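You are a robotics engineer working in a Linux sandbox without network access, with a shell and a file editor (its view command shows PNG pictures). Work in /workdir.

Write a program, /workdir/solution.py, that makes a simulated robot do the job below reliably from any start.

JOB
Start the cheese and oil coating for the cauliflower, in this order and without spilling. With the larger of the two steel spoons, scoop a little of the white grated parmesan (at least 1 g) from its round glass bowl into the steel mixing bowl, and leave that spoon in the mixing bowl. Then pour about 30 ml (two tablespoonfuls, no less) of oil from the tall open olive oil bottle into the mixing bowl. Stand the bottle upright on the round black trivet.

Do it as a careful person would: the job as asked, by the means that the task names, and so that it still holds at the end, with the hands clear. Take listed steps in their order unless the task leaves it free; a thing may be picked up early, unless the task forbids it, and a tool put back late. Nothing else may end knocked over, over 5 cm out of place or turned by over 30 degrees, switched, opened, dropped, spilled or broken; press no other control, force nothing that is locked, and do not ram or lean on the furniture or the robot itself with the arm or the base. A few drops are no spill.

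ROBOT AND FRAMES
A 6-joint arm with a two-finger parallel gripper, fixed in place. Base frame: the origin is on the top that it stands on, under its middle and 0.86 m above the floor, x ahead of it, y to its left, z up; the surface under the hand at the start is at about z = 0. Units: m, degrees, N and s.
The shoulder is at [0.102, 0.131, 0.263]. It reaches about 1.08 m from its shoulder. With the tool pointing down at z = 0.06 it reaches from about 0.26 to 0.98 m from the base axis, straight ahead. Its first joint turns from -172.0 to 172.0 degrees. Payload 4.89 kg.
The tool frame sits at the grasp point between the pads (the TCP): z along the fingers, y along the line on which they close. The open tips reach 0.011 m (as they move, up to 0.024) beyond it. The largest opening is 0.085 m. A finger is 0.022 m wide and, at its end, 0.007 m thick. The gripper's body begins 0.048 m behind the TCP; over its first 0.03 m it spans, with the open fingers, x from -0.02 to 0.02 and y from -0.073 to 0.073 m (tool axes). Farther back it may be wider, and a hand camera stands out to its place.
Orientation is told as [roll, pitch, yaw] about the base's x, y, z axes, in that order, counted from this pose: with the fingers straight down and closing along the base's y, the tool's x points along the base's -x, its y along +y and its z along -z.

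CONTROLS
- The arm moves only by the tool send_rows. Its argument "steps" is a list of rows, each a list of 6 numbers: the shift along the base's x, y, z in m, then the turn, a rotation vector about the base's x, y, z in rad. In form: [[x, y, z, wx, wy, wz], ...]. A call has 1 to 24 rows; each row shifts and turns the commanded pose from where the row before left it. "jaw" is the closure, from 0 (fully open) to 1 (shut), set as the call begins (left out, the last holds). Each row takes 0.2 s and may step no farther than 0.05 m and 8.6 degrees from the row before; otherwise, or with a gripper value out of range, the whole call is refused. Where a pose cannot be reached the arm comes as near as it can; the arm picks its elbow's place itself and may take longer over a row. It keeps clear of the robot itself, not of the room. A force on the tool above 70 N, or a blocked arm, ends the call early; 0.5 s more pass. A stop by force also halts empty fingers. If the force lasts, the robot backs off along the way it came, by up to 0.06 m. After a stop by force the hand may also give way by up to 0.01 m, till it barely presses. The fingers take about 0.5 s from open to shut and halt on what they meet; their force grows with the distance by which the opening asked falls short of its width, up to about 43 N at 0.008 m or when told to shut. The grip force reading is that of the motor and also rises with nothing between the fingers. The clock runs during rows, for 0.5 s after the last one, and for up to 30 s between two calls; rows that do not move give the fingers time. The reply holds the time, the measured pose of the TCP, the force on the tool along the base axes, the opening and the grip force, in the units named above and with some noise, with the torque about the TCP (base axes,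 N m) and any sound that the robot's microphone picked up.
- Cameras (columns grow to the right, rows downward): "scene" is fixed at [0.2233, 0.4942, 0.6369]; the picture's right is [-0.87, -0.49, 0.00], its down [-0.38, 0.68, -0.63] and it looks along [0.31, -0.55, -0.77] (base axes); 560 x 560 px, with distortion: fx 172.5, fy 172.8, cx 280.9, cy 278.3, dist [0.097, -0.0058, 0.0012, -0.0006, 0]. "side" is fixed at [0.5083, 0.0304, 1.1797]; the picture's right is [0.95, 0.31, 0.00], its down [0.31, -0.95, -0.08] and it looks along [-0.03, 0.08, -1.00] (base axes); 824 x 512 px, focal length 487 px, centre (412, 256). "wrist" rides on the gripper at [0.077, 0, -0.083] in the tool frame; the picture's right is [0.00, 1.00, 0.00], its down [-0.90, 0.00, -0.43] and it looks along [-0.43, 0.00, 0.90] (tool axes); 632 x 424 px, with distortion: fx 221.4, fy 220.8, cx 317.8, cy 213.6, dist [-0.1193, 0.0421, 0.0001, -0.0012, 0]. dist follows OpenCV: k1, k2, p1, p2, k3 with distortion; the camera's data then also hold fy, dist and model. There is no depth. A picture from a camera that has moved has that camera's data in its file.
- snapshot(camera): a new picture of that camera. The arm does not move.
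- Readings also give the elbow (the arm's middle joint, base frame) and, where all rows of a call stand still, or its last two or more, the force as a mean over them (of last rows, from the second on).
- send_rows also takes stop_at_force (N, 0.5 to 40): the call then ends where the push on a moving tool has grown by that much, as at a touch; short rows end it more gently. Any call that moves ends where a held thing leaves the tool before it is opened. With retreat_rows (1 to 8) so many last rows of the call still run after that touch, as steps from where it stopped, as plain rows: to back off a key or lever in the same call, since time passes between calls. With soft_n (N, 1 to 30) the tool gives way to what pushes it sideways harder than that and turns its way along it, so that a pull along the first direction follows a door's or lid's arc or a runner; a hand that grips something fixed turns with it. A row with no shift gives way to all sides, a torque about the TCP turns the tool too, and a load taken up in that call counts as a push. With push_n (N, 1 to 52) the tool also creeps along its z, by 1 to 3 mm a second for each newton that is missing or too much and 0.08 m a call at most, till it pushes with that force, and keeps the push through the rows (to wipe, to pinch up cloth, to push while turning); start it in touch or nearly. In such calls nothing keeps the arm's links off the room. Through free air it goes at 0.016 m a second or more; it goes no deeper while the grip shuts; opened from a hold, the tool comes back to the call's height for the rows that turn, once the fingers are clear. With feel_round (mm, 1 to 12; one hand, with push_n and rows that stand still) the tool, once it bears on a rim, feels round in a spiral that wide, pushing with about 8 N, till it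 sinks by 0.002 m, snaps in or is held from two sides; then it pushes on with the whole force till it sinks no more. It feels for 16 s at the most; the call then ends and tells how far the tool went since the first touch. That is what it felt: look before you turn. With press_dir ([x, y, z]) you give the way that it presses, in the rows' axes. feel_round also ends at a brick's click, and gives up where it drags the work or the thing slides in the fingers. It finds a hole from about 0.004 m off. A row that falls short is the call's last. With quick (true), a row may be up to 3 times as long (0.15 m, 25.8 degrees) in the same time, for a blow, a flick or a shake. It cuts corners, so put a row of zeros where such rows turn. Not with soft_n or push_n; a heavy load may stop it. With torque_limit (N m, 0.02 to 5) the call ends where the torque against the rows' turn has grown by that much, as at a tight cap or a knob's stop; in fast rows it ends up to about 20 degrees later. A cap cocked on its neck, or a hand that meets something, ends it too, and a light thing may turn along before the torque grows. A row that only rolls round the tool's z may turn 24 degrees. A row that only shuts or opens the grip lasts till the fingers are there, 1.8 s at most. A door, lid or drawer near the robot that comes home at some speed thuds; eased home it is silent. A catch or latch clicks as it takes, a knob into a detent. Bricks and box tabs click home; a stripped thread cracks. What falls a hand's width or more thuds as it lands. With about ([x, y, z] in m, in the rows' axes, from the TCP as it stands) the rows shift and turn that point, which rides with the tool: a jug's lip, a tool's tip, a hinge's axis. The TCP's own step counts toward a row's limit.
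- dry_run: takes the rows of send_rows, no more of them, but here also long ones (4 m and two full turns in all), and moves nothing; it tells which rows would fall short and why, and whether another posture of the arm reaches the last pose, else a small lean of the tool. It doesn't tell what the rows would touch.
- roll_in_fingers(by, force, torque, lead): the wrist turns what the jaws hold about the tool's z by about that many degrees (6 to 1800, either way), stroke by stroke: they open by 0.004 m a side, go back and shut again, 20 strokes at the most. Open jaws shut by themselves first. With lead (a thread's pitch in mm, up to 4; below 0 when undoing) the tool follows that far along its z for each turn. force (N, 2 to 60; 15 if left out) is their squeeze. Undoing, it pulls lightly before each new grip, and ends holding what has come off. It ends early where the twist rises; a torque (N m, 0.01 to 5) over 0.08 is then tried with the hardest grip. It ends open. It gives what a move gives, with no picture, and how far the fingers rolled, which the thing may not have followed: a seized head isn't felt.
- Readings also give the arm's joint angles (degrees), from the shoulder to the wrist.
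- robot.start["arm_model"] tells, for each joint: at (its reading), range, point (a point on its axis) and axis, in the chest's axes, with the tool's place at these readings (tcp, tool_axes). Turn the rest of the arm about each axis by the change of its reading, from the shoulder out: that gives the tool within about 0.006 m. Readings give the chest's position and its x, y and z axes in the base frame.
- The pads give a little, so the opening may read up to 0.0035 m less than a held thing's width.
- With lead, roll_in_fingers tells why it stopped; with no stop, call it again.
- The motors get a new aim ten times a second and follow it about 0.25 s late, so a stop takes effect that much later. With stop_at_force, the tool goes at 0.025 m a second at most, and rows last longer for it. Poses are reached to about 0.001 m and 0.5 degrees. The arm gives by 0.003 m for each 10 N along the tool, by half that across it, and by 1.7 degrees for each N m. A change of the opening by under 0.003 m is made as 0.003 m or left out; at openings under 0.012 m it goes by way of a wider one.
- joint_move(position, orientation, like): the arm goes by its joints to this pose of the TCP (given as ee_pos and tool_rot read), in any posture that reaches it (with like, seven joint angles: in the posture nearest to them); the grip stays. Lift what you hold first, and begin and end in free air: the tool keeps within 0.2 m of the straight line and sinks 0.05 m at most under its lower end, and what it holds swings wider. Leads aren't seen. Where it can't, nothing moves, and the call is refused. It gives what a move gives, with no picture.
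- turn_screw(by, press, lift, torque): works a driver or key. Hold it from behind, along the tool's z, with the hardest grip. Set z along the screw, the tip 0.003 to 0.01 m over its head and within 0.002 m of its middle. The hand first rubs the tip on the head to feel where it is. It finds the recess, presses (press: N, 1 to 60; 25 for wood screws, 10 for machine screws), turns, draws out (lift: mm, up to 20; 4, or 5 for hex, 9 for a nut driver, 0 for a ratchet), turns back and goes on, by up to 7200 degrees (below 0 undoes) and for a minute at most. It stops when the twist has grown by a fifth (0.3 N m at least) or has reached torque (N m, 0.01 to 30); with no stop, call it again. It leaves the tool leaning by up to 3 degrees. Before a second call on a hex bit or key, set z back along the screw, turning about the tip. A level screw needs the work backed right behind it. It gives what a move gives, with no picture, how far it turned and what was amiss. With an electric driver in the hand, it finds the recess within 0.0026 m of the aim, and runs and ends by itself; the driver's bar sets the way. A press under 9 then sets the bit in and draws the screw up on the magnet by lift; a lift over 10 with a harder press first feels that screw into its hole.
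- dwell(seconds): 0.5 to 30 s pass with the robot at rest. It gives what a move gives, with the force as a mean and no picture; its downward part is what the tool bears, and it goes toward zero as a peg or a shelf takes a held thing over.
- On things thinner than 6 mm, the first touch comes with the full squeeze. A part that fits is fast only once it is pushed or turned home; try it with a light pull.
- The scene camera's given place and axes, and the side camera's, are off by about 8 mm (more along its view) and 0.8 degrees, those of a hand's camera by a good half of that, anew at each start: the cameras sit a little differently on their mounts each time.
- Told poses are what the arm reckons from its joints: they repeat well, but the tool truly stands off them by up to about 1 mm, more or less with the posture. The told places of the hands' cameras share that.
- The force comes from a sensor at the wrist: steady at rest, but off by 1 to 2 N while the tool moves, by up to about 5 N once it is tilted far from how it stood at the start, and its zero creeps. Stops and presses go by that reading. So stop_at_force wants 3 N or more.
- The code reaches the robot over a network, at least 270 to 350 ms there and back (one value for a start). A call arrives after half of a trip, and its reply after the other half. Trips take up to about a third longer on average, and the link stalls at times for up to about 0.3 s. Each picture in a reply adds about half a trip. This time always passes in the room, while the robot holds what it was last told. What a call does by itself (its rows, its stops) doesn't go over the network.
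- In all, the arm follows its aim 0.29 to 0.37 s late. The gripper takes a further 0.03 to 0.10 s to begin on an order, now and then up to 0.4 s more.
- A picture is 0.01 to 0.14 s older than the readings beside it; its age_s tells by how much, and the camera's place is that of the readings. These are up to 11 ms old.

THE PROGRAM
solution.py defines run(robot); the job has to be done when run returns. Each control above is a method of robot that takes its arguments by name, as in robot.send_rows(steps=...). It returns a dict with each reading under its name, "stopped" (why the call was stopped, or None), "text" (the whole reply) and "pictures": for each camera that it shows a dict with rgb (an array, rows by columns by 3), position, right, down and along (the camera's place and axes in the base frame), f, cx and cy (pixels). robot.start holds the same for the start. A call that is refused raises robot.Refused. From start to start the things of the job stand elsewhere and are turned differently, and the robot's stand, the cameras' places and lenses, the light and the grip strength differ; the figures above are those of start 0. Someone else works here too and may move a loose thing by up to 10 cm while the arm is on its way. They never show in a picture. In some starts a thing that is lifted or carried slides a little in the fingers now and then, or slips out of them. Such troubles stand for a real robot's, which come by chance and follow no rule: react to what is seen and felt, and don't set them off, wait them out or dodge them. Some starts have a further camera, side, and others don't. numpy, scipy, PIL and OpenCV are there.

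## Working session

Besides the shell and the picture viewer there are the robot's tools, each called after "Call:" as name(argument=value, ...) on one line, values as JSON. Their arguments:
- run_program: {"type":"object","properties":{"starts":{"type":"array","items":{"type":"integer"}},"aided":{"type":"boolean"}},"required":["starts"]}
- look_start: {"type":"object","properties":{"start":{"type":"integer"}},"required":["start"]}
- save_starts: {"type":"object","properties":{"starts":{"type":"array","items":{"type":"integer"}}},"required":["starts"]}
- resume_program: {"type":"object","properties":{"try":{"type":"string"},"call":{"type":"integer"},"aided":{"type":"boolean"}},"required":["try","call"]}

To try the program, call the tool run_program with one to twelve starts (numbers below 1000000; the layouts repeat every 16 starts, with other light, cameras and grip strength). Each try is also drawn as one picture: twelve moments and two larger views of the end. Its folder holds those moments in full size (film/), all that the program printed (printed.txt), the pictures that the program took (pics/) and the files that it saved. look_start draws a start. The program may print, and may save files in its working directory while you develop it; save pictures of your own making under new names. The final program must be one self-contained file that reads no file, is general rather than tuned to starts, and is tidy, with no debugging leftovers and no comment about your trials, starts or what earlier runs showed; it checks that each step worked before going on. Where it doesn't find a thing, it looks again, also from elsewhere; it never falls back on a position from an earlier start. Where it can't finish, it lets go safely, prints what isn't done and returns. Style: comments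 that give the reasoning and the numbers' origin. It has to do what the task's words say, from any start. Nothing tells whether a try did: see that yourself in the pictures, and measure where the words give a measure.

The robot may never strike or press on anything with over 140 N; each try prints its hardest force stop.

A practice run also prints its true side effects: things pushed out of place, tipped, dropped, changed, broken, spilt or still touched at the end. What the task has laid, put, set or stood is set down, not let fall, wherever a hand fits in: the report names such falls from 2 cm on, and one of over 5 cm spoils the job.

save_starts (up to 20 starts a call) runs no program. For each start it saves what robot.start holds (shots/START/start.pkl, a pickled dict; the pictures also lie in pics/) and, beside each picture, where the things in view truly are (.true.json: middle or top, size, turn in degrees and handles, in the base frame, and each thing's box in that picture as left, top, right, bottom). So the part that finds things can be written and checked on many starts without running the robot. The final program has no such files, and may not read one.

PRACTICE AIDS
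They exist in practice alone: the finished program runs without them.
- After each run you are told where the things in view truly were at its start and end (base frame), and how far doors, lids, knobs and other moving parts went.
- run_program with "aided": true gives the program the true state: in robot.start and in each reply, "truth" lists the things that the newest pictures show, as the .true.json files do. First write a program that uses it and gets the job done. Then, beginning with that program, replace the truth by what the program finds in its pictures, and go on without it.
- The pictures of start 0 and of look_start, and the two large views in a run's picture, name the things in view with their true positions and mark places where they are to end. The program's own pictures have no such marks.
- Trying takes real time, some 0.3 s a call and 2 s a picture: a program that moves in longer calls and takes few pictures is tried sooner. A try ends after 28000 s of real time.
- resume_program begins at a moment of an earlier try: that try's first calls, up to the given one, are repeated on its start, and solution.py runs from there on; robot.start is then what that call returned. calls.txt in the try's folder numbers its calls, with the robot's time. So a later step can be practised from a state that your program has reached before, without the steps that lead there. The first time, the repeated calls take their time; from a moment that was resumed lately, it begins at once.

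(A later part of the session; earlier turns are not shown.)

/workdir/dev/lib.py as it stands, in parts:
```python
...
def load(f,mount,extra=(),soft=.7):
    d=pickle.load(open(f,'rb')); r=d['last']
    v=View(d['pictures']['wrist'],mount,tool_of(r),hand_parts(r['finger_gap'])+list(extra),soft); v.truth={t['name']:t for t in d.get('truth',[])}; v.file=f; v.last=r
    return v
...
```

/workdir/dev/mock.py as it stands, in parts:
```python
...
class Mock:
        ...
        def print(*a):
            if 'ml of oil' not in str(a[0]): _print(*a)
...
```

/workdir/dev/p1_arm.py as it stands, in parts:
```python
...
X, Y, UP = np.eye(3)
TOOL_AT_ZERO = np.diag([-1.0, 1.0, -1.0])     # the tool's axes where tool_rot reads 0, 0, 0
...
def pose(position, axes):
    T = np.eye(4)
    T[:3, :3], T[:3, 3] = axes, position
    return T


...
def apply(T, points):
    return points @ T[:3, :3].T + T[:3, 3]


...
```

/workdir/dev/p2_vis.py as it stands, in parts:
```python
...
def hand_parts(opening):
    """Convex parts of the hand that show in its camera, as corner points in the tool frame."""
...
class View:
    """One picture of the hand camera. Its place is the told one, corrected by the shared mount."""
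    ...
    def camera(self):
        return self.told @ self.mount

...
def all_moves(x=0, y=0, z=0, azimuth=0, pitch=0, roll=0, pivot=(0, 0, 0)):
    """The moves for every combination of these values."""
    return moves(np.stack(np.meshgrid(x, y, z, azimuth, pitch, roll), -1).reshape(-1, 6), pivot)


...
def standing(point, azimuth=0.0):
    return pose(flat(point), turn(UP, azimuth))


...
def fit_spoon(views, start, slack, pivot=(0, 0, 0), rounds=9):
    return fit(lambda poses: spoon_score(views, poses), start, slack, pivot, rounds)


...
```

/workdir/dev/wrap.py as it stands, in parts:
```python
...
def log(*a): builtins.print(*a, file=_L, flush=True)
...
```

```bash
cd /workdir/dev; grep -n "^def \|^class " p2_vis.py; cat wrap.py; cat mk.sh; cat st.py; cat mocks.sh; cat mock.py
```

```text
5:def blur(image, sigma):
9:def box(xs, ys, zs):
13:def hand_parts(opening):
24:class View:
67:def read(image, pixels):
74:def level_grid(centre, half, step):
80:def table_ties(views, centre):
115:def calibrate(views, mount):
146:def strokes(points, length):
154:def ring(radius, height):
191:def on_spoon(along):
196:def spoon_at(centre, azimuth, ahead, height, pitch):
202:def bottle_section(height, normal):
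209:def bottle_hollow(height, across):
216:def bottle_outline(view, poses):
250:def edge_match(view, outline):
261:def outline_score(views, outline, enough=0.6):
273:def moves(rows, pivot=(0, 0, 0)):
281:def all_moves(x=0, y=0, z=0, azimuth=0, pitch=0, roll=0, pivot=(0, 0, 0)):
286:def placed(poses, outline):
290:def fit(score, start, slack, pivot=(0, 0, 0), rounds=9):
306:def fit_best(score, poses, slack, pivot=(0, 0, 0), rounds=9):
311:def ranked(hits):
316:def best_of(hits):
320:def from_above(views, grid, measure):
332:def edge_direction(view, pixels):
339:def whiteness(view, pixels):
344:def stands_out(view, pixels, step):
351:def gather(image, points, step, weights=1.0):
360:def band(inner, outer):
366:def outline_map(edges, outline, step):
373:def peaks(grid, scores, count=1, spacing=0.0):
382:def search_grid(centre, half, height, margin):
387:def standing(point, azimuth=0.0):
394:def fit_rim(views, name, near, enough=0.6):
399:def find_bowl(views, centre, half):
405:def find_trivet(views, centre, half):
415:def find_parmesan(views, centre, half):
424:def find_cauliflower(views, centre, half):
432:def spoon_score(views, poses):
438:def lying_spoons(views, centre, half):
461:def fit_spoon(views, start, slack, pivot=(0, 0, 0), rounds=9):
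465:def leaning_spoon(views, name, bowl):
477:def spoon_in_space(views, guess, first_view):
491:def strayed(poses, last, pads):
496:def held_spoon(view, taken, last, pads):
510:def heap_on(view, spoon):
527:def dark_column(view, feet):
541:def bottle_score(views, poses):
545:def fit_bottle(views, start, slack):
549:def find_bottle(views, centre, half):
562:def held_bottle(view, last, pads):
576:def contour_prints(view, poses):
586:def track_bottle(view, last, pads, prints):
607:def oil_surface(view, bottle, last=None):
633:class Oil:


# ---- DEV WRAPPER
import builtins, pickle, sys as _sys, time as _time, warnings, traceback as _tb
warnings.filterwarnings('ignore')
np.set_printoptions(precision=4, suppress=True, linewidth=200)
_L = open('log.txt', 'w'); _T0 = _time.time()
def log(*a): builtins.print(*a, file=_L, flush=True)
def print(*a): log('PRINT', *a); builtins.print(*a)
def _who():
    f = _sys._getframe(2); names = []
    while f: names.append(f.f_code.co_name); f = f.f_back
    return [n for n in names if n not in ('g', 'look', 'send', 'follow', 'go', 'w', 'look_at', '_run_code', 'rest', 'measure_bottle', 'run', '<module>')][:2]
_NAMES = {'mixing bowl': 'small mixing bowl', 'parmesan': 'parmesan bowl', 'trivet': 'trivet', 'bottle': 'olive oil bottle', 'spoon': 'spoon', 'cauliflower': 'cauliflower'}
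class _Proxy:
    def __init__(s, r): s._r = r; s.start = r.start; s.Refused = r.Refused; s.n = 0; s.last = r.start; s.truth = {}; s._t(r.start); pickle.dump(dict(r.start, last={a: b for a, b in r.start.items() if a not in ('pictures', 'truth')}), open('v000_start.pkl', 'wb'))
    def _t(s, rep):
        for t in rep.get('truth', []):
            o = s.truth.get(t['name'])
            if o and t['name'] in ('small mixing bowl', 'parmesan bowl', 'trivet', 'cauliflower') and np.linalg.norm(np.subtract(o['centre'], t['centre'])) > 0.002: log('   !!MOVED', t['name'], o['centre'], t['centre'])
            s.truth[t['name']] = t
    def __getattr__(s, name):
        f = getattr(s._r, name)
        def g(**k):
            s.n += 1; who = _who()
            try: rep = f(**k)
            except s._r.Refused as e:
                log('#%d %s REFUSED %s' % (s.n, name, e)); raise
            s._t(rep)
            if name == 'snapshot':
                d = dict(rep); d['last'] = {a: b for a, b in s.last.items() if a not in ('pictures', 'truth')}
                d['state'] = dict(mount=WORKER.mount.copy(), load=WORKER.load, grip=WORKER.grip.copy(), places=dict(WORKER.places))
                pickle.dump(d, open('v%03d_%s.pkl' % (s.n, '-'.join(who)), 'wb')); log('#%d snap %s' % (s.n, who))
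            elif name == 'dry_run':
                if 'would fall short' in rep: log('#%d DRY %s %s' % (s.n, who, rep['text'][:200].replace('\n', ' ')))
            elif 'ee_pos' in rep:
                s.last = rep
                log('#%d %s %s%s t=%.1f real=%d p=%s q=%s F=%s gap=%s %s %s' % (s.n, who[0], name[:5], len(k['steps']) if 'steps' in k else '', rep['time'], _time.time() - _T0, rep['ee_pos'], [int(x) for x in rep['joint angles']], rep.get('mean force', rep['force']), rep['finger_gap'], rep['stopped'] or '', rep.get('sound', '')))
            return rep
        return g
def _vs(name, T):
    t = PROXY.truth.get(_NAMES[name])
    if not t: return str(T[:3, 3])
    c = apply(T, np.array([0, 0, t['size'][2] / 2]))
    e = Rotation.from_matrix(T[:3, :3]).as_euler('ZYX', degrees=True)
    return '%s err=%s yaw %.0f/%s pitch,roll %.0f,%.0f/%s' % (np.round(T[:3, 3], 3), np.round(1000 * (c - t['centre'])).astype(int), e[0], t.get('yaw'), e[1], e[2], t.get('tilt'))
_depth = [0]
def _spy(f, name, label):
    def w(*a, **k):
        t = _time.process_time(); _depth[0] += 1
        try: r = f(*a, **k)
        finally: _depth[0] -= 1
        if _depth[0] == 0:
            if name is None: log('   ', label, np.round(r, 4))
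            else:
                for T, sc in (r[:2] if isinstance(r, list) else [r]): log('   ', label, '%.2f' % sc, _vs(a[1] if name == 'RIM' else name, T), 'cpu %.1f' % (_time.process_time() - t))
        return r
    return w
for _n in list(FINDERS): FINDERS[_n] = (_spy(FINDERS[_n][0], _n, 'find ' + _n), FINDERS[_n][1])
for _f, _n in (('fit_spoon', 'spoon'), ('fit_bottle', 'bottle'), ('find_bottle', 'bottle'), ('lying_spoons', 'spoon'), ('leaning_spoon', 'spoon'), ('find_cauliflower', 'cauliflower'), ('oil_surface', None), ('held_bottle', 'bottle'), ('track_bottle', 'bottle'), ('heap_on', None), ('calibrate', None), ('held_spoon', 'spoon'), ('spoon_in_space', 'spoon'), ('fit_rim', 'RIM')):
    if _f in globals(): globals()[_f] = _spy(globals()[_f], _n, _f)
_init, _choose = Worker.__init__, Worker.choose
def _init2(s, robot):
    global WORKER
    WORKER = s; _init(s, robot)
def _choose2(s, options, path_of, *a, **r):
    o = _choose(s, options, path_of, *a, **r); log('    choose', o, 'room %.3f' % s.room(path_of(o), **{k: v for k, v in r.items() if k != 'cost'})); return o
Worker.__init__, Worker.choose = _init2, _choose2
_gread, _mend, _gspoon, _tip = Gauge.read, Oil.mend, gauge_spoon, tip_out
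def _gread2(s):
    v = _gread(s); log('    VOLUME %.1f tilt %.2f grip %s' % (v, tilt_of(s.worker.held()), np.round(s.worker.grip[:3, 3] * 1000, 1))); return v
def _mend2(s, m, e, t):
    _mend(s, m, e, t); log('    PORTION measured %.1f expected %.1f poured %.1f clinging %.1f' % (m, e, s.poured, s.clinging))
def gauge_spoon(w):
    g = _gspoon(w); d, a = apart(w.grip, SPOON_GRIP); log('    GRAMS %.2f off %.1f mm %.1f deg' % (g, 1000 * d, a)); return g
def tip_out(w):
    a = _tip(w); log('    CHEESE %.2f' % w.cheese); return a
Oil.mend, Gauge.read = _mend2, _gread2
import os as _os
START = int(_os.getcwd().split('start')[-1].split('/')[0] or 0) if 'start' in _os.getcwd() else 0
#EXTRA
_run = run
def run(robot):
    global PROXY
    PROXY = _Proxy(robot)
    try: _run(PROXY)
    except Exception: log(_tb.format_exc()); raise
    log('mount', WORKER.mount[:3, 3] * 1000)
#!/bin/bash
# ./mk.sh final | ./mk.sh [extra.py]
cd /workdir/dev
if [ "$1" = final ]; then cat p1_arm.py p2_vis.py p3_job.py > ../solution.py
else cat p1_arm.py p2_vis.py p3_job.py > ../solution.py; sed "/^#EXTRA/r ${1:-/dev/null}" wrap.py >> ../solution.py; fi
python3 -m py_compile ../solution.py && wc -l ../solution.py
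from lib import *
exec(open('/workdir/dev/p3_job.py').read())
class Fake:
    def __init__(s,d): s.start=d['last']; s.d=d
    def snapshot(s,**k): return s.d
    def dry_run(s,**k): return {}
def worker_at(f):
    d=pickle.load(open(f,'rb')); st=d['state']; w=Worker(Fake(d))
    w.mount[:]=st['mount']; w.places=dict(st['places']); w.load=st['load']; w.grip=w.first_grip=st['grip']
    ext=np.array([w.place(n) for n in FINDERS])@FENCE_SIDES.T; w.fence=np.maximum(ext.max(0)+FENCE_MARGIN,FENCE_RADIUS); w.look(); return w
export OMP_NUM_THREADS=1
for s in "$@"; do (timeout 250 python3 mock.py $s 0 > /tmp/m0.txt 2>&1 & timeout 250 python3 mock.py $s 1 > /tmp/m1.txt 2>&1; wait); cat /tmp/m0.txt /tmp/m1.txt > /tmp/mock_$s.txt; done
"""kinematic mock: tests planning only"""
from lib import *
import traceback
exec(open('/workdir/dev/p3_job.py').read())
LAY=pickle.load(open('/workdir/dev/layouts.pkl','rb'))
PIC=pickle.load(open(sorted(glob.glob(DIRS[0]+'/v*survey.pkl'))[0],'rb'))['pictures']['wrist']
NAMES={'mixing bowl':'small mixing bowl','parmesan':'parmesan bowl','trivet':'trivet','bottle':'olive oil bottle','spoon':'spoon','cauliflower':'cauliflower'}
class Mock:
    class Refused(Exception): pass
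    def __init__(s):
        s.T=pose([.5128,-.004,.3993],TOOL_AT_ZERO); s.post=USUAL; s.gap=.085; s.t=0; s.n=0; s.minroom=(9,''); s.start=s.rep(); s.start['pictures']=s.snapshot()['pictures']
    def rep(s):
        q=joints_for(s.T,s.post)
        if q is None: print('   NOIK at end',s.T[:3,3]); q=s.q
        s.q=q
        return dict(ee_pos=s.T[:3,3].tolist(),tool_rot=Rotation.from_matrix(s.T[:3,:3]@TOOL_AT_ZERO.T).as_euler('xyz',degrees=True).tolist(),finger_gap=s.gap,stopped=None,time=s.t,**{'joint angles':np.insert(q,2,0),'mean force':[0,0,0],'force':[0,0,0]})
    def send_rows(s,steps,jaw=None,**k):
        assert 1<=len(steps)<=24,len(steps)
        if jaw is not None: s.gap=(1-jaw)*.085 if jaw<1 else (.008 if s.post==USUAL else .061)
        for r in steps:
            r=np.array(r); assert np.linalg.norm(r[:3])<=.05 and np.degrees(np.linalg.norm(r[3:]))<=8.6,r
            s.T=pose(s.T[:3,3]+r[:3],Rotation.from_rotvec(r[3:]).as_matrix()@s.T[:3,:3])
            if joints_for(s.T,s.post) is None: print('   noik',s.T[:3,3])
        s.t+=.2*len(steps)+.9; s.n+=1
        return dict(s.rep(),stopped='touch' if k.get('stop_at_force')==5 and s.post==FLIPPED else None)
    def dry_run(s,steps):
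        assert 1<=len(steps)<=24
        a=np.array(steps); assert np.linalg.norm(a[:,:3],axis=1).sum()<4 and np.linalg.norm(a[:,3:],axis=1).sum()<4*np.pi
        s.t+=.35; return {}
    def dwell(s,seconds): s.t+=seconds+.8; return s.rep()
    def joint_move(s,position,orientation,like):
        s.T=pose(position,Rotation.from_euler('xyz',orientation,degrees=True).as_matrix()@TOOL_AT_ZERO); s.post=USUAL if like[5]>0 else FLIPPED; s.t+=5; return s.rep()
    def snapshot(s,camera=None):
        R=s.T[:3,:3]; p=dict(PIC); a=CAMERA_LEAN; s.t+=.6
        p.update(position=apply(s.T,CAMERA),right=R@Y,down=R@[-cos(a),0,-sin(a)],along=R@[-sin(a),0,cos(a)])
        return {'pictures':{'wrist':p}}
def setup(L,rng=None):
    global calibrate,find_cauliflower,lying_spoons,fit_spoon,fit_bottle,find_bottle,held_bottle,track_bottle,oil_surface,heap_on,TR,LEVEL,held_spoon,spoon_in_space,leaning_spoon,fit_rim
    TR={n:standing(L[m]['centre'],L[m].get('yaw',0)) for n,m in NAMES.items()}
    if rng is not None:
        for _ in range(100):
            n=rng.choice(list(NAMES)[:5]); P=shifted(TR[n],rng.uniform(.04,.1)*heading(rng.uniform(0,360)))
            if all(np.linalg.norm(P[:3,3]-TR[o][:3,3])>SIZES[n][0]+SIZES[o][0]+.01 for o in TR if o!=n) and np.linalg.norm(P[:3,3])>.24+SIZES[n][0]: TR[n]=P; print('  moved',n,P[:2,3]); break
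    calibrate=lambda v,m:500; TRIPS=[0]
    for n in FINDERS: FINDERS[n]=((lambda n:lambda v,c,h:(TR[n],1.))(n),FINDERS[n][1])
    find_bottle=FINDERS['bottle'][0]
    find_cauliflower=lambda v,c,h:(TR['cauliflower'],1); lying_spoons=lambda v,c,h:[(TR['spoon'],1)]
    fit_spoon=fit_bottle=lambda v,s,*a,**k:(s,1.); held_bottle=lambda v,l,p:(l,1.); track_bottle=lambda v,l,p,r:(l,1.); heap_on=lambda v,s:(.017 if len(W.furrows)>TRIPS[0] else 0) if tilt_of(s)<30 else TRIPS.__setitem__(0,len(W.furrows)) or 0; held_spoon=lambda v,t,l,p:(l,1.); spoon_in_space=lambda v,g,f:(g,1.); fit_rim=lambda v,n,c,**k:(standing(c),1.); leaning_spoon=lambda v,n,c:(W.places.get('spoon',TR['spoon']),float('spoon' in W.places))
    from scipy.optimize import brentq
    O=Oil(); VOL=[float(np.random.default_rng(0).uniform(380,510))]; n=[0]
    def oil_surface(v,b,last=None):
        n[0]+=1; vol=.84*VOL[0]-[0,19,33,38,44,50][max(n[0]-2,0)//3]
        return brentq(lambda h:O.volume(b[2,:3],h)-vol,-.1,.3),1.
_choose,_travel,_vant=Worker.choose,Worker.travel,Worker.look_at
OUT=[]
def choose(s,options,path_of,cost=lambda o:0,**r):
    try: o=_choose(s,options,path_of,cost,**r)
    except NoRoom:
        G=sorted(((s.room(path_of(o),**r),o) for o in options),key=lambda x:-x[0])[:3]
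        for g,o in G:
            path=path_of(o)
            if g==-1: _print('     unreachable'); break
            B=np.vstack([np.vstack([links(joints_for(T,s.arm.posture))[1],carried(T,hand_balls(s.arm.gap))]+([carried(T@inverse(s.grip),WRAPS[s.load])] if s.load else [])) for T in path]); n=len(B)//len(path)
            P=s.posts(r.get('without',())); C=[(min(clearance(b[None],[p],-9) for b in B),p) for p in P]; c,p=min(C,key=lambda x:x[0]); i=np.argmin([clearance(b[None],[p],-9) for b in B])
            _print('     best',np.round(o,2),'%.3f'%g,'post',np.round(p,2),'%.3f'%c,'step %d ball %d'%(i//n,i%n),'fence %.3f'%np.min(s.fence-B[:,:3]@FENCE_SIDES.T-B[:,3:]),'floor %.3f'%np.min(B[:,2]-B[:,3]))
        raise
    OUT.append('%s%s:%d'%(sys._getframe(2).f_code.co_name[:5],(np.round(o).astype(int) if np.size(o)<2 else ','.join('%.2g'%x if abs(x)<1 else '%d'%x for x in o)),1000*s.room(path_of(o),**r))); return o
def travel(s,g):
    global W
    W=s; p=s.route(g); gap=s.room(p) if p else -9
    if gap<.02: OUT.append('T(%s)%d'%(sys._getframe(1).f_code.co_name[:7],1000*gap))
    _travel(s,g)
def vant(s,c,r,att,near,*a,**k):
    v=_vant(s,c,r,att,near,*a,**k); OUT.append('v%d/%d'%tuple(np.array(apart(s.arm.aim,near))*[100,1])); return v
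Worker.choose,Worker.travel,Worker.look_at=choose,travel,vant
_print=print
if __name__=='__main__':
    seed=(int(sys.argv[1]) or None) if len(sys.argv)>1 else None
    rng=None if seed is None else np.random.default_rng(seed)
    for k,L in enumerate(LAY):
        if len(sys.argv)>2 and k%2!=int(sys.argv[2]): continue
        setup(L,rng)
        if len(sys.argv)>3 and str(100+k) not in sys.argv[3]: continue
        m=Mock(); OUT.clear(); t0=time.time()
        def print(*a):
            if 'ml of oil' not in str(a[0]): _print(*a)
        try: run(m)
        except Exception: traceback.print_exc(); break
        _print(100+k,'t=%d n=%d cpu=%d'%(m.t,m.n,time.time()-t0),' '.join(o for i,o in enumerate(OUT) if o[0]!='v' and o not in OUT[:i] and (o[0]=='T' or int(o.split(':')[1])<25 or '0.04' in o)),flush=True)
```

```bash
cd /workdir/dev; sed -n '140,200p;428,526p' p2_vis.py
```

```text
        agreeing = np.sum(np.linalg.norm(misses(error)[:-6].reshape(-1, 2), axis=1) < 1)
    return agreeing


# ---------------------------------------------------------------- the things' shapes

def strokes(points, length):
    """A polyline cut into even strokes of about that length: an array [stroke, end, xyz]."""
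    way = np.concatenate([[0], np.cumsum(np.linalg.norm(np.diff(points, axis=0), axis=1))])
    marks = np.linspace(0, way[-1], max(2, round(way[-1] / length) + 1))
    points = np.column_stack([np.interp(marks, way, column) for column in points.T])
    return np.stack([points[:-1], points[1:]], 1)


def ring(radius, height):
    return strokes(radius * heading(np.linspace(0, 360, 91)) + height * UP, radius / 10)


# All sizes are measured in close pictures of the things. Each thing's origin is on the table under its middle.
BOWL_RADIUS, BOWL_HEIGHT = 0.080, 0.078
GLASS_RADIUS, GLASS_HEIGHT, HEAP_RADIUS, HEAP_HEIGHT = 0.053, 0.044, 0.038, 0.022
TRIVET_RADIUS, TRIVET_HEIGHT = 0.090, 0.018
CAULIFLOWER_RADIUS, CAULIFLOWER_HEIGHT = 0.085, 0.11
RIMS = {'mixing bowl': ring(BOWL_RADIUS, BOWL_HEIGHT),
        'parmesan': np.vstack([ring(GLASS_RADIUS - 0.001, GLASS_HEIGHT), ring(HEAP_RADIUS, HEAP_HEIGHT)]),
        'trivet': ring(TRIVET_RADIUS - 0.001, TRIVET_HEIGHT - 0.002)}

# The large spoon as it lies, handle to tip: place along it, half width, height of the edge.
# The teaspoon is a quarter shorter, so this outline does not fit it.
SPOON_EDGE = np.array([[-95.5, 0, 2], [-94, 3.4, 2], [-91, 5.7, 2], [-85, 6, 2], [-65, 5.7, 3], [-45, 4.9, 6], [-20, 3.6, 11],
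                       [0, 2.6, 14], [18, 2.1, 16], [30, 2.9, 16], [33, 4.9, 15], [36, 8.9, 15], [40, 13, 15],
                       [45, 16.2, 14], [50, 18.1, 14], [56, 19.4, 14], [62, 19.8, 14], [68, 19.5, 14], [74, 18.3, 14],
                       [80, 16.2, 14], [85, 13.4, 14], [90, 9.4, 14], [93, 6.2, 14], [94.5, 3.4, 14], [94.7, 0, 14]]) / 1000
SPOON = strokes(np.vstack([SPOON_EDGE, SPOON_EDGE[-2::-1] * [1, -1, 1]]), 0.004)
SPOON_HANDLE, SPOON_BOWL = SPOON[SPOON[:, 0, 0] < 0.03], SPOON[SPOON[:, 0, 0] >= 0.03]
SPOON_FRONT = strokes(np.vstack([SPOON_EDGE[8:], SPOON_EDGE[-2:7:-1] * [1, -1, 1]]), 0.002)    # what shows of it when held
SPOON_TIP = SPOON_EDGE[-1]
ROCKED = 15                                   # degrees: it also comes to rest rolled this far to either side
# How it rests with its handle on a bowl's rim: the tip's m past the middle and over the table, and the pitch.
LEANING = {'mixing bowl': (0.02, 0.008, 43), 'parmesan': (0.015, 0.018, 22)}
# No edges are expected 13 mm beside the spoon or in line with it; ribs and long edges fail that.
ROUND_SPOON = np.vstack([strokes(SPOON_EDGE[3:-4] * [1, side, 1] + side * 0.013 * Y, 0.008) for side in (-1, 1)]
                        + [strokes(np.array([[0.105, side, 0], [0.135, side, 0]]) * [end, 0.004, 1], 0.008)
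                           for side in (-1, 1) for end in (-1, 1)])

# The bottle, foot to mouth: height, half width across the flats, radius of the corners.
BOTTLE_SHAPE = np.array([[4, 29.7, 11], [186, 29.7, 11], [194, 29.4, 11], [202, 27.6, 11], [212, 21.9, 12],
                         [222, 16.6, 15], [230, 13.4, 13.4], [286, 13.4, 13.4]]) / 1000
BOTTLE_HEIGHT, BOTTLE_WALL, MOUTH_RADIUS, LABEL_TOP = 0.288, 0.0023, 0.0105, 0.167


def on_spoon(along):
    """The point of the spoon's midline at that place."""
    return np.array([along, 0, np.interp(along, SPOON_EDGE[:, 0], SPOON_EDGE[:, 2])])


def spoon_at(centre, azimuth, ahead, height, pitch):
    """The spoon's pose with its tip that far ahead of the centre and that high, pitched tip down."""
    axes = turn(UP, azimuth) @ turn(Y, pitch)
    return pose(flat(centre) + ahead * heading(azimuth) + height * UP - axes @ SPOON_TIP, axes)

    cell = next(peaks(grid, scores))
    return standing(grid[cell]), scores[cell]


def spoon_score(views, poses):
    """The worse of handle and bowl counts most, for many things have a long edge or a round one."""
    handle, bowl, around = (outline_score(views, placed(poses, part)) for part in (SPOON_HANDLE, SPOON_BOWL, ROUND_SPOON))
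    return (handle + bowl + np.minimum(handle, bowl)) / 3 - np.maximum(around, 0)


def lying_spoons(views, centre, half):
    """Where the large spoon may lie flat: poses and scores, best first."""
    grid, step = search_grid(centre, half, 0.009, SPOON_TIP[0])
    marks = from_above(views, grid, lambda view, pixels: stands_out(view, pixels, step))
    points = band(0, 0.12)
    outside = np.hypot(np.maximum(np.abs(points[:, 1]) - np.interp(points[:, 0], *SPOON_EDGE.T[:2]), 0),
                       np.maximum(np.abs(points[:, 0]) - SPOON_TIP[0], 0))
    parts = [points[(outside == 0) & part] for part in (points[:, 0] < 0.03, points[:, 1] > 0.008, points[:, 1] < -0.008)]
    parts.append(points[(outside > 0.007) & (outside < 0.02)])
    best, azimuths = np.full(marks.shape, -1.0), np.zeros(marks.shape)
    for azimuth in range(0, 360, 4):
        handle, left, right, around = (gather(marks, part @ turn(UP, azimuth).T, step) for part in parts)
        scores = np.sqrt(np.abs(handle * np.minimum(left, right))) - 1.5 * around
        azimuths[scores > best] = azimuth
        best = np.maximum(best, scores)
    best[np.linalg.norm(grid, axis=2) > 1.05] = -1        # fingers that point down reach no farther
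    hits = []
    for cell in peaks(grid, best, 5, 0.03):
        T, score = fit_spoon(views, standing(grid[cell], azimuths[cell]), [0.003, 0.003, 0, 2, 0, 0], rounds=7)
        hits.append((T, score + best[cell]))
    return ranked(hits)


def fit_spoon(views, start, slack, pivot=(0, 0, 0), rounds=9):
    return fit(lambda poses: spoon_score(views, poses), start, slack, pivot, rounds)


def leaning_spoon(views, name, bowl):
    """The spoon as it leans in a bowl, mainly by its handle: cheese and reflections may hide the rest."""
    def score(poses):
        handle, rest, around = (outline_score(views, placed(poses, part))
                                for part in (SPOON_HANDLE, SPOON_BOWL, ROUND_SPOON[ROUND_SPOON[:, 0, 0] < -0.02]))
        return handle + 0.4 * rest - np.maximum(around, 0)

    poses = all_moves(*bowl[:2], azimuth=np.arange(0, 360, 1.5))[:, None] @ all_moves(y=np.arange(-0.024, 0.025, 0.002))
    return fit_best(score, poses.reshape(-1, 4, 4) @ spoon_at(np.zeros(3), 0, *LEANING[name]),
                    [0.006, 0.001, 0.002, 1, 3, 0], on_spoon(-0.02), rounds=7)


def spoon_in_space(views, guess, first_view):
    """The spoon's whole pose from two views, for one that has fallen may lie tilted on other things.

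    The view that gave the guess left the height open, so poses along its line of sight are tried.
    """
    ray = first_view.camera[:3, 3] - guess[:3, 3]
    tilts = all_moves(pitch=np.arange(-24, 25, 4))
    poses = np.concatenate([shifted(guess, rise * ray / ray[2]) @ tilts for rise in np.arange(-0.012, 0.05, 0.002)])
    free, score = fit_best(lambda poses: spoon_score(views, poses), poses, [0.003, 0.002, 0.002, 1.5, 2, 8])
    lying = [fit_spoon(views, standing(guess[:3, 3], azimuth_of(guess[:3, 0])) @ rolled, [0.003, 0.003, 0, 2, 0, 0])
             for rolled in all_moves(roll=(0, -ROCKED, ROCKED), pivot=0.009 * UP)]
    return best_of([*lying, (free, 0.85 * score)])        # three more freedoms always fit a little better


def strayed(poses, last, pads):
    """How far the point between the pads has slid along the thing's x axis since the last pose (m)."""
    return np.abs(np.einsum('ni,ni->n', poses[:, :3, 0], apply(last, pads) - poses[:, :3, 3]) - pads[0])


def held_spoon(view, taken, last, pads):
    """The spoon's pose in the pads, which let it slide and pitch from how it was taken.

    Its mirror images and the rims under it offer false edges, so a pose near the last one is preferred.
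    """
    def score(poses):
        angle = np.degrees(np.arccos(np.clip(poses[:, :3, 0] @ last[:3, 0], -1, 1)))
        return outline_score([view], placed(poses, SPOON_FRONT)) - 5 * strayed(poses, last, pads) - 0.002 * angle

    pitches = all_moves(y=np.arange(-0.002, 0.0021, 0.001), pitch=np.arange(-10, 60, 1.5), pivot=pads)
    poses = taken @ pitches[:, None] @ all_moves(x=np.arange(-0.014, 0.015, 0.002))
    return fit_best(score, poses.reshape(-1, 4, 4), [0.001, 0.0005, 0, 0.3, 0.8, 0], pads, rounds=6)


def heap_on(view, spoon):
    """The area (m²) that cheese covers in the spoon, where it gathers from the tip backward.

    Highlights are as bright, but along its midline the bare steel mirrors the dark hand.
    So only bright runs count that reach 4 mm to both sides of the midline.
    """
    along, across = np.meshgrid(np.arange(0.094, 0.042, -0.001), np.arange(-20, 21) / 1000, indexing='ij')
    points = np.stack([along, across, np.full(along.shape, 0.017)], -1)
    bright = read(blur(view.rgb.min(2), 2.2), view.pixels(apply(spoon, points)))
    least = max(0.55 * np.median(bright[6:22, 14:27]), 0.42 * view.white)
    cheese = (bright > least) & (np.abs(across) < np.interp(along, *SPOON_EDGE.T[:2]) - 0.001)
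    runs = np.array([np.cumprod(half, 1).sum(1) for half in (cheese[:, 20::-1], cheese[:, 21:])])
    heaped = runs.min(0) >= 4
    heaped[8:] &= np.cumsum(~heaped[8:]) <= 8     # the heap has ended after 8 mm of gaps
    return 1e-6 * runs.sum(0) @ heaped
```

```bash
cd /workdir/runs; grep -H "spoon_in_space" 01[89]_*/log.txt 02*_*/log.txt | sed -E 's/_start/ /; s/\/log.txt: *spoon_in_space//; s/\[ *[-0-9. ]*\] err/err/; s/cpu.*//' | awk '{print}' | grep -v "pitch,roll -\?0,-\?0/\(None\|0\|1\) *$" | head -50; echo; grep -h "spoon_in_space" 01[89]_*/log.txt 02*_*/log.txt | wc -l
```

```text
018 233 0.42 err=[-2  1  0] yaw -64/-64.0 pitch,roll 0,0/4 
018 233 0.10 err=[-93 163  15] yaw 58/-64.0 pitch,roll 3,6/14 
018 233 0.17 err=[172 139  14] yaw 33/-64.0 pitch,roll -27,-2/14 
018 233 0.13 err=[190  24  27] yaw 121/-64.0 pitch,roll 13,-1/14 
018 233 0.28 err=[0 2 0] yaw -64/-64.0 pitch,roll 0,0/14 
018 233 0.32 err=[-1  1  1] yaw -64/-64.0 pitch,roll 2,-14/14 
018 233 0.30 err=[ -1  -1 -13] yaw 49/50.0 pitch,roll 0,0/11 
018 233 0.38 err=[2 1 0] yaw 55/54.0 pitch,roll 0,0/14 
018 233 0.36 err=[0 1 0] yaw 53/53.0 pitch,roll 0,0/14 
018 236 0.37 err=[ 0 -1 -2] yaw -31/-31.0 pitch,roll -0,-13/14 
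018 236 0.39 err=[ 0 -1 -1] yaw -54/-54.0 pitch,roll -1,-15/14 
018 236 0.43 err=[-1 -1  0] yaw -65/-64.0 pitch,roll 0,0/17 
018 239 0.36 err=[ 2 -1  0] yaw 28/27.0 pitch,roll 0,0/4 
018 239 0.08 err=[-148   -1  -14] yaw -163/34.0 pitch,roll -29,21/4 
018 239 0.33 err=[1 0 0] yaw 34/34.0 pitch,roll 0,0/4 
018 239 0.40 err=[2 1 0] yaw 98/97.0 pitch,roll 0,0/4 
018 239 0.38 err=[ 1 -1  0] yaw 26/27.0 pitch,roll 0,0/4 
018 239 0.34 err=[ 1 -1  0] yaw 28/27.0 pitch,roll 0,0/4 
018 240 0.31 err=[-2  1 -4] yaw -168/-167.0 pitch,roll -1,-4/0 
020 256 0.31 err=[2 2 1] yaw -167/-167.0 pitch,roll -1,15/0 
020 257 0.06 err=[253   0  -1] yaw 162/-54.0 pitch,roll 0,15/0 
020 257 0.10 err=[-228  242   43] yaw 37/-54.0 pitch,roll -22,17/0 
020 258 0.38 err=[-1 -1  0] yaw -13/-13.0 pitch,roll -0,-15/14 
020 260 0.11 err=[380 193 -12] yaw -93/131.0 pitch,roll -1,18/0 
020 260 0.09 err=[ 53 299  44] yaw 4/131.0 pitch,roll -10,6/0 
020 260 0.40 err=[ 1 -1  0] yaw 119/120.0 pitch,roll -0,-15/14 
020 260 0.36 err=[ 1 -1  0] yaw 120/119.0 pitch,roll 0,0/4 
020 261 0.43 err=[-2 -1  0] yaw -80/-80.0 pitch,roll -0,15/17 
020 261 0.45 err=[-2  0  0] yaw -78/-78.0 pitch,roll -0,15/17 
020 261 0.32 err=[-1  0  1] yaw -157/-157.0 pitch,roll -1,15/0 
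023 292 0.10 err=[373 186   1] yaw -96/131.0 pitch,roll 1,15/0 
023 295 0.39 err=[ 0  2 -1] yaw -101/-102.0 pitch,roll -0,-15/14 
023 295 0.31 err=[ 0  1 -3] yaw -104/-104.0 pitch,roll -0,11/17 
023 296 0.35 err=[-2 -1  0] yaw 45/45.0 pitch,roll -0,-15/0 
023 301 0.17 err=[137 264  -1] yaw 160/-136.0 pitch,roll 0,15/0 
023 301 0.27 err=[-4  6 -1] yaw -133/-136.0 pitch,roll -1,15/0 

72
```

```bash
cd /workdir/runs; grep -H "still_holds" 01[789]_*/log.txt 02*_*/log.txt | sed -E 's/\/log.txt:#[0-9]* still_holds send_5//; s/real=.*gap=/gap=/' | head -40; grep -h "fell short\|fall short" 023_start294/log.txt 023_start301/log.txt | cut -c1-260 | head
```

```text
017_start221 t=80.5 gap=0.0612  
017_start226 t=85.5 gap=0.0  
017_start227 t=85.8 gap=0.0  
017_start227 t=129.3 gap=0.0  
017_start227 t=295.2 gap=0.0  
017_start227 t=363.3 gap=0.0  
017_start227 t=574.3 gap=0.0319  
017_start228 t=90.4 gap=0.0  
017_start228 t=131.2 gap=0.0089  
017_start228 t=184.5 gap=0.0  
017_start228 t=231.5 gap=0.0  
017_start229 t=99.8 gap=0.0  
017_start230 t=131.0 gap=0.0  
017_start230 t=253.7 gap=0.0089  
017_start231 t=86.0 gap=0.0  
017_start231 t=287.7 gap=0.0319  
018_start233 t=133.0 gap=0.0087  
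018_start233 t=204.9 gap=0.0  
018_start233 t=311.8 gap=0.0087  
018_start233 t=416.3 gap=0.0087  
018_start233 t=516.0 gap=0.0025  
018_start233 t=549.1 gap=0.0  
018_start233 t=581.8 gap=0.0036  
018_start233 t=653.8 gap=0.0029  
018_start233 t=659.2 gap=0.0239  
018_start236 t=98.6 gap=0.0  
018_start236 t=155.9 gap=0.0024  
018_start236 t=189.7 gap=0.0  
018_start236 t=243.4 gap=0.0088  
018_start236 t=254.4 gap=0.0024  
018_start239 t=108.6 gap=0.0088  
018_start239 t=222.1 gap=0.0085  
018_start239 t=275.2 gap=0.0  
018_start239 t=374.3 gap=0.0088  
018_start239 t=459.3 gap=0.0  
018_start239 t=499.5 gap=0.0088  
018_start239 t=582.2 gap=0.0088  
018_start239 t=709.5 gap=0.0  
018_start239 t=715.1 gap=0.024  
018_start241 t=197.2 gap=0.0615  
#84 DRY ['reaches', '<genexpr>'] would fall short: row 15, 16 (row 15: the arm would meet the robot's body; short by 0.007 m and 0.0 degrees; another posture of the arm reaches the last pose)
#85 DRY ['reaches', '<genexpr>'] would fall short: row 15, 16 (row 15: the arm would meet the robot's body; short by 0.007 m and 0.0 degrees; another posture of the arm reaches the last pose)
#86 DRY ['reaches', '<genexpr>'] would fall short: row 15, 16 (row 15: the arm would meet the robot's body; short by 0.007 m and 0.0 degrees; another posture of the arm reaches the last pose)
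#112 DRY ['reaches', '<genexpr>'] would fall short: row 12 (row 12: the arm would meet the robot's body; short by 0.025 m and 4.0 degrees; no clear posture reaches the last pose from here; it does with the tool turned by [3.0, -15.0, 
#113 DRY ['reaches', '<genexpr>'] would fall short: row 10, 11, 12 (row 10: the arm would meet the robot's body; short by 0.022 m and 4.0 degrees; no clear posture reaches the last pose from here; it does with the tool turned by [3.0,
#114 DRY ['reaches', '<genexpr>'] would fall short: row 8, 9, 10, 11, 12 (row 8: the arm would meet the robot's body; short by 0.011 m and 2.0 degrees; no clear posture reaches the last pose from here; it does with the tool turned by 
#115 DRY ['reaches', '<genexpr>'] would fall short: row 12 (row 12: the arm would meet the robot's body; short by 0.004 m and 0.0 degrees; no clear posture reaches the last pose from here; it does with the tool turned by [0.0, -15.0, 
#116 DRY ['reaches', '<genexpr>'] would fall short: row 10, 11 (row 10: the arm would meet the robot's body; short by 0.024 m and 2.0 degrees; no clear posture reaches the last pose from here; it does with the tool turned by [0.0, -15
#117 DRY ['reaches', '<genexpr>'] would fall short: row 8, 9, 10, 11 (row 8: the arm would meet the robot's body; short by 0.013 m and 1.0 degrees; no clear posture reaches the last pose from here; it does with the tool turned by [0.0
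#121 DRY ['reaches', '<genexpr>'] would fall short: row 17, 18, 19 (row 17: the arm would meet the robot's body; short by 0.007 m and 3.0 degrees; no clear posture reaches the last pose from here; it does with the tool turned by [3.0,
```

```bash
cd /workdir/dev; cat lib.py; cat > t80.py <<'EOF'
from lib import *
import re
rows=[]
for lg in sorted(glob.glob('/workdir/runs/01[789]_*/log.txt')+glob.glob('/workdir/runs/02*_*/log.txt')):
    d=os.path.dirname(lg); snaps=[]
    for l in open(lg):
        m=re.match(r'#(\d+) snap',l)
        if m: snaps.append(int(m.group(1)))
        m=re.search(r'spoon_in_space ([\d.]+) \[(.*?)\] err=\[(.*?)\] yaw (\S+)/(\S+) pitch,roll (\S+)/(\S+)',l)
        if m and float(m.group(1))>.2 and np.abs(np.array(m.group(3).split(),float)).max()<8:
            nxt=None
            rows.append((d,snaps[-2:],np.array(m.group(2).split(),float),float(m.group(4)),m.group(7)))
print(len(rows))
out=[]
for d,ss,p,yaw,tilt in rows:
    views=[]
    for s in ss:
        f=glob.glob(d+'/v%03d_*.pkl'%s)
        if not f: break
        D=pickle.load(open(f[0],'rb')); la=D['last']
        tool=pose(la['ee_pos'],Rotation.from_euler('xyz',la['tool_rot'],degrees=True).as_matrix()@TOOL_AT_ZERO)
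        views.append(View(D['pictures']['wrist'],D['state']['mount'],tool,hand_parts(la['finger_gap'])))
    if len(views)<2: continue
    g=standing(p,yaw)
    sc=[fit_spoon(views,g@r,[0.003,0.003,0,2,0,0])[1] for r in all_moves(roll=(0,-15,15),pivot=0.009*UP)]
    ang=[np.degrees(np.arctan2(*apply(np.linalg.inv(g),v.camera[:3,3])[1:])) for v in views]
    print(d[-12:],ss,tilt,np.round(sc,2),'ratio %.2f'%(max(sc[1:])/sc[0]),np.round(ang),flush=True)
    out.append((d,ss,p,yaw,tilt))
pickle.dump(out,open('rollset.pkl','wb'))
EOF
timeout 550 python3 t80.py > /tmp/t80.txt 2>&1; awk '{ if ($4!="0" && $4!="None" || $(NF-2)>0 ) print }' /tmp/t80.txt | awk '{r=0; for(i=1;i<=NF;i++) if($i=="ratio") r=$(i+1); if (r>0.93 || ($4!="0" && $4!="None" && $4!="4")) print}'; wc -l /tmp/t80.txt
```

```text
import pickle,glob,sys,time,warnings,os
warnings.filterwarnings('ignore')
exec(open('/workdir/dev/p1_arm.py').read()+open('/workdir/dev/p2_vis.py').read())
np.set_printoptions(precision=4, suppress=True, linewidth=200)
sys.path.insert(0,'/workdir/dev'); from mos import mosaic
def tool_of(r): return pose(r['ee_pos'],Rotation.from_euler('xyz', r['tool_rot'], degrees=True).as_matrix() @ TOOL_AT_ZERO)
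def load(f,mount,extra=(),soft=.7):
    d=pickle.load(open(f,'rb')); r=d['last']
    v=View(d['pictures']['wrist'],mount,tool_of(r),hand_parts(r['finger_gap'])+list(extra),soft); v.truth={t['name']:t for t in d.get('truth',[])}; v.file=f; v.last=r
    return v
def views(d,tag,mount): return [load(f,mount) for f in sorted(glob.glob(d+'/v*_'+tag+'.pkl'))]
def truth(vs):
    t={}
    for v in vs: t.update(v.truth)
    return t
DIRS=sorted(glob.glob('/workdir/runs/01[23]_start*'))
def mount_of(d):
    f=d+'/mount.npy'
    if not os.path.exists(f):
        m=np.eye(4); calibrate(views(d,'survey',m),m); np.save(f,m)
    return np.load(f)
def bgr(v): return v.rgb[:,:,::-1].astype(np.uint8).copy()
def show(ims,cols,sc=1,names=None): cv2.imwrite('/workdir/pics/m.png',mosaic(ims,cols,sc,names))
def dots(im,px,col=(0,0,255),sc=1):
    for p in px.reshape(-1,2): cv2.circle(im,(int((p[0]+.5)*sc*16-8),int((p[1]+.5)*sc*16-8)),12,col,-1,cv2.LINE_AA,4)
    return im
def loadv(f,at_load=True,mount=None,soft=.7):
    d=pickle.load(open(f,'rb')); st=d.get('state'); r=d['last']
    if st is None: st=dict(mount=np.eye(4),load=None,grip=np.eye(4),places={})
    extra=[] if at_load or not st['load'] else [apply(np.linalg.inv(st['grip']),p) for p in HIDES[st['load']]]
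    v=load(f,st['mount'] if mount is None else mount,extra,soft); v.state=st; v.held=v.tool@np.linalg.inv(st['grip']); return v
def files(pat): return sorted(glob.glob('/workdir/runs/'+pat))
def crop(v,x0,x1,y0,y1,sc,marks=()):
    im=cv2.resize(bgr(v)[y0:y1,x0:x1],None,fx=sc,fy=sc,interpolation=cv2.INTER_CUBIC)
    for px,col in marks: dots(im,px-[x0,y0],col,sc)
    return im
def tag(f): return f.split('/')[-2][-8:]+'/'+f.split('/')[-1][:-4][:22]

def serr(T,v,name='spoon'):
    t=v.truth.get(name)
    if not t: return '-'
    e=Rotation.from_matrix(T[:3,:3]).as_euler('ZYX',degrees=True)
    return 'err%s ypr %.0f,%.0f,%.0f/%s,%s'%(np.round(1e3*(apply(T,np.array([0,0,t['size'][2]/2 if name!='spoon' else .009]))-t['centre'])).astype(int),*e,t.get('yaw'),t.get('tilt'))
76
017_start226 [60, 63] 14 [0.43 0.46 0.34] ratio 1.07 [ 13. -18.]
017_start227 [30, 33] 0 [0.33 0.32 0.27] ratio 0.97 [ 15. -11.]
017_start227 [57, 60] 14 [0.37 0.43 0.31] ratio 1.16 [-0.  4.]
017_start227 [86, 89] 14 [0.26 0.25 0.22] ratio 0.95 [ -0. -20.]
017_start227 [132, 135] 14 [0.24 0.28 0.21] ratio 1.14 [ -0. -20.]
017_start227 [158, 161] 14 [0.28 0.27 0.22] ratio 0.97 [  1. -18.]
017_start227 [199, 202] 14 [0.27 0.28 0.24] ratio 1.06 [  1. -19.]
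017_start227 [219, 222] 14 [0.19 0.24 0.18] ratio 1.26 [  3. -17.]
017_start227 [242, 245] 14 [0.2  0.3  0.18] ratio 1.50 [  2. -18.]
017_start228 [112, 115] 0 [0.43 0.45 0.37] ratio 1.05 [10. -0.]
018_start232 [29, 32] 0 [0.35 0.33 0.29] ratio 0.95 [17. -1.]
018_start233 [114, 117] 0 [0.39 0.4  0.3 ] ratio 1.02 [ 14. -18.]
018_start233 [197, 200] 14 [0.28 0.3  0.21] ratio 1.10 [ 15. -18.]
018_start233 [227, 230] 14 [0.29 0.37 0.22] ratio 1.26 [ 16. -17.]
018_start233 [286, 289] 14 [0.38 0.42 0.34] ratio 1.12 [ -1. -18.]
018_start233 [316, 319] 14 [0.36 0.44 0.34] ratio 1.23 [  0. -18.]
018_start236 [53, 58] 14 [0.35 0.44 0.31] ratio 1.23 [ 11. -14.]
018_start236 [78, 81] 14 [0.37 0.45 0.33] ratio 1.24 [ 13. -17.]
018_start236 [99, 102] 17 [0.43 0.31 0.45] ratio 1.04 [ 14. -17.]
018_start237 [29, 32] 0 [0.34 0.32 0.32] ratio 0.95 [ 11. -16.]
018_start239 [73, 76] 4 [0.36 0.32 0.34] ratio 0.96 [18. -0.]
018_start239 [325, 328] 4 [0.34 0.26 0.33] ratio 0.96 [18. -0.]
020_start256 [28, 31] 0 [0.33 0.27 0.33] ratio 1.00 [ 11. -19.]
020_start258 [47, 50] 14 [0.27 0.36 0.22] ratio 1.31 [ 34. -14.]
020_start260 [65, 68] 14 [0.31 0.4  0.28] ratio 1.27 [  1. -29.]
020_start261 [48, 51] 17 [0.4  0.31 0.44] ratio 1.11 [ 14. -15.]
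020_start261 [67, 70] 17 [0.42 0.33 0.47] ratio 1.11 [ 14. -16.]
023_start295 [28, 31] 0 [0.37 0.35 0.33] ratio 0.95 [  1. -28.]
023_start295 [65, 68] 14 [0.33 0.4  0.29] ratio 1.21 [ 13. -26.]
023_start295 [84, 87] 17 [0.31 0.24 0.33] ratio 1.08 [ 12. -26.]
023_start296 [29, 32] 0 [0.33 0.35 0.29] ratio 1.08 [19. -1.]
023_start298 [28, 31] 0 [0.4  0.35 0.37] ratio 0.94 [16. -4.]
77 /tmp/t80.txt
```

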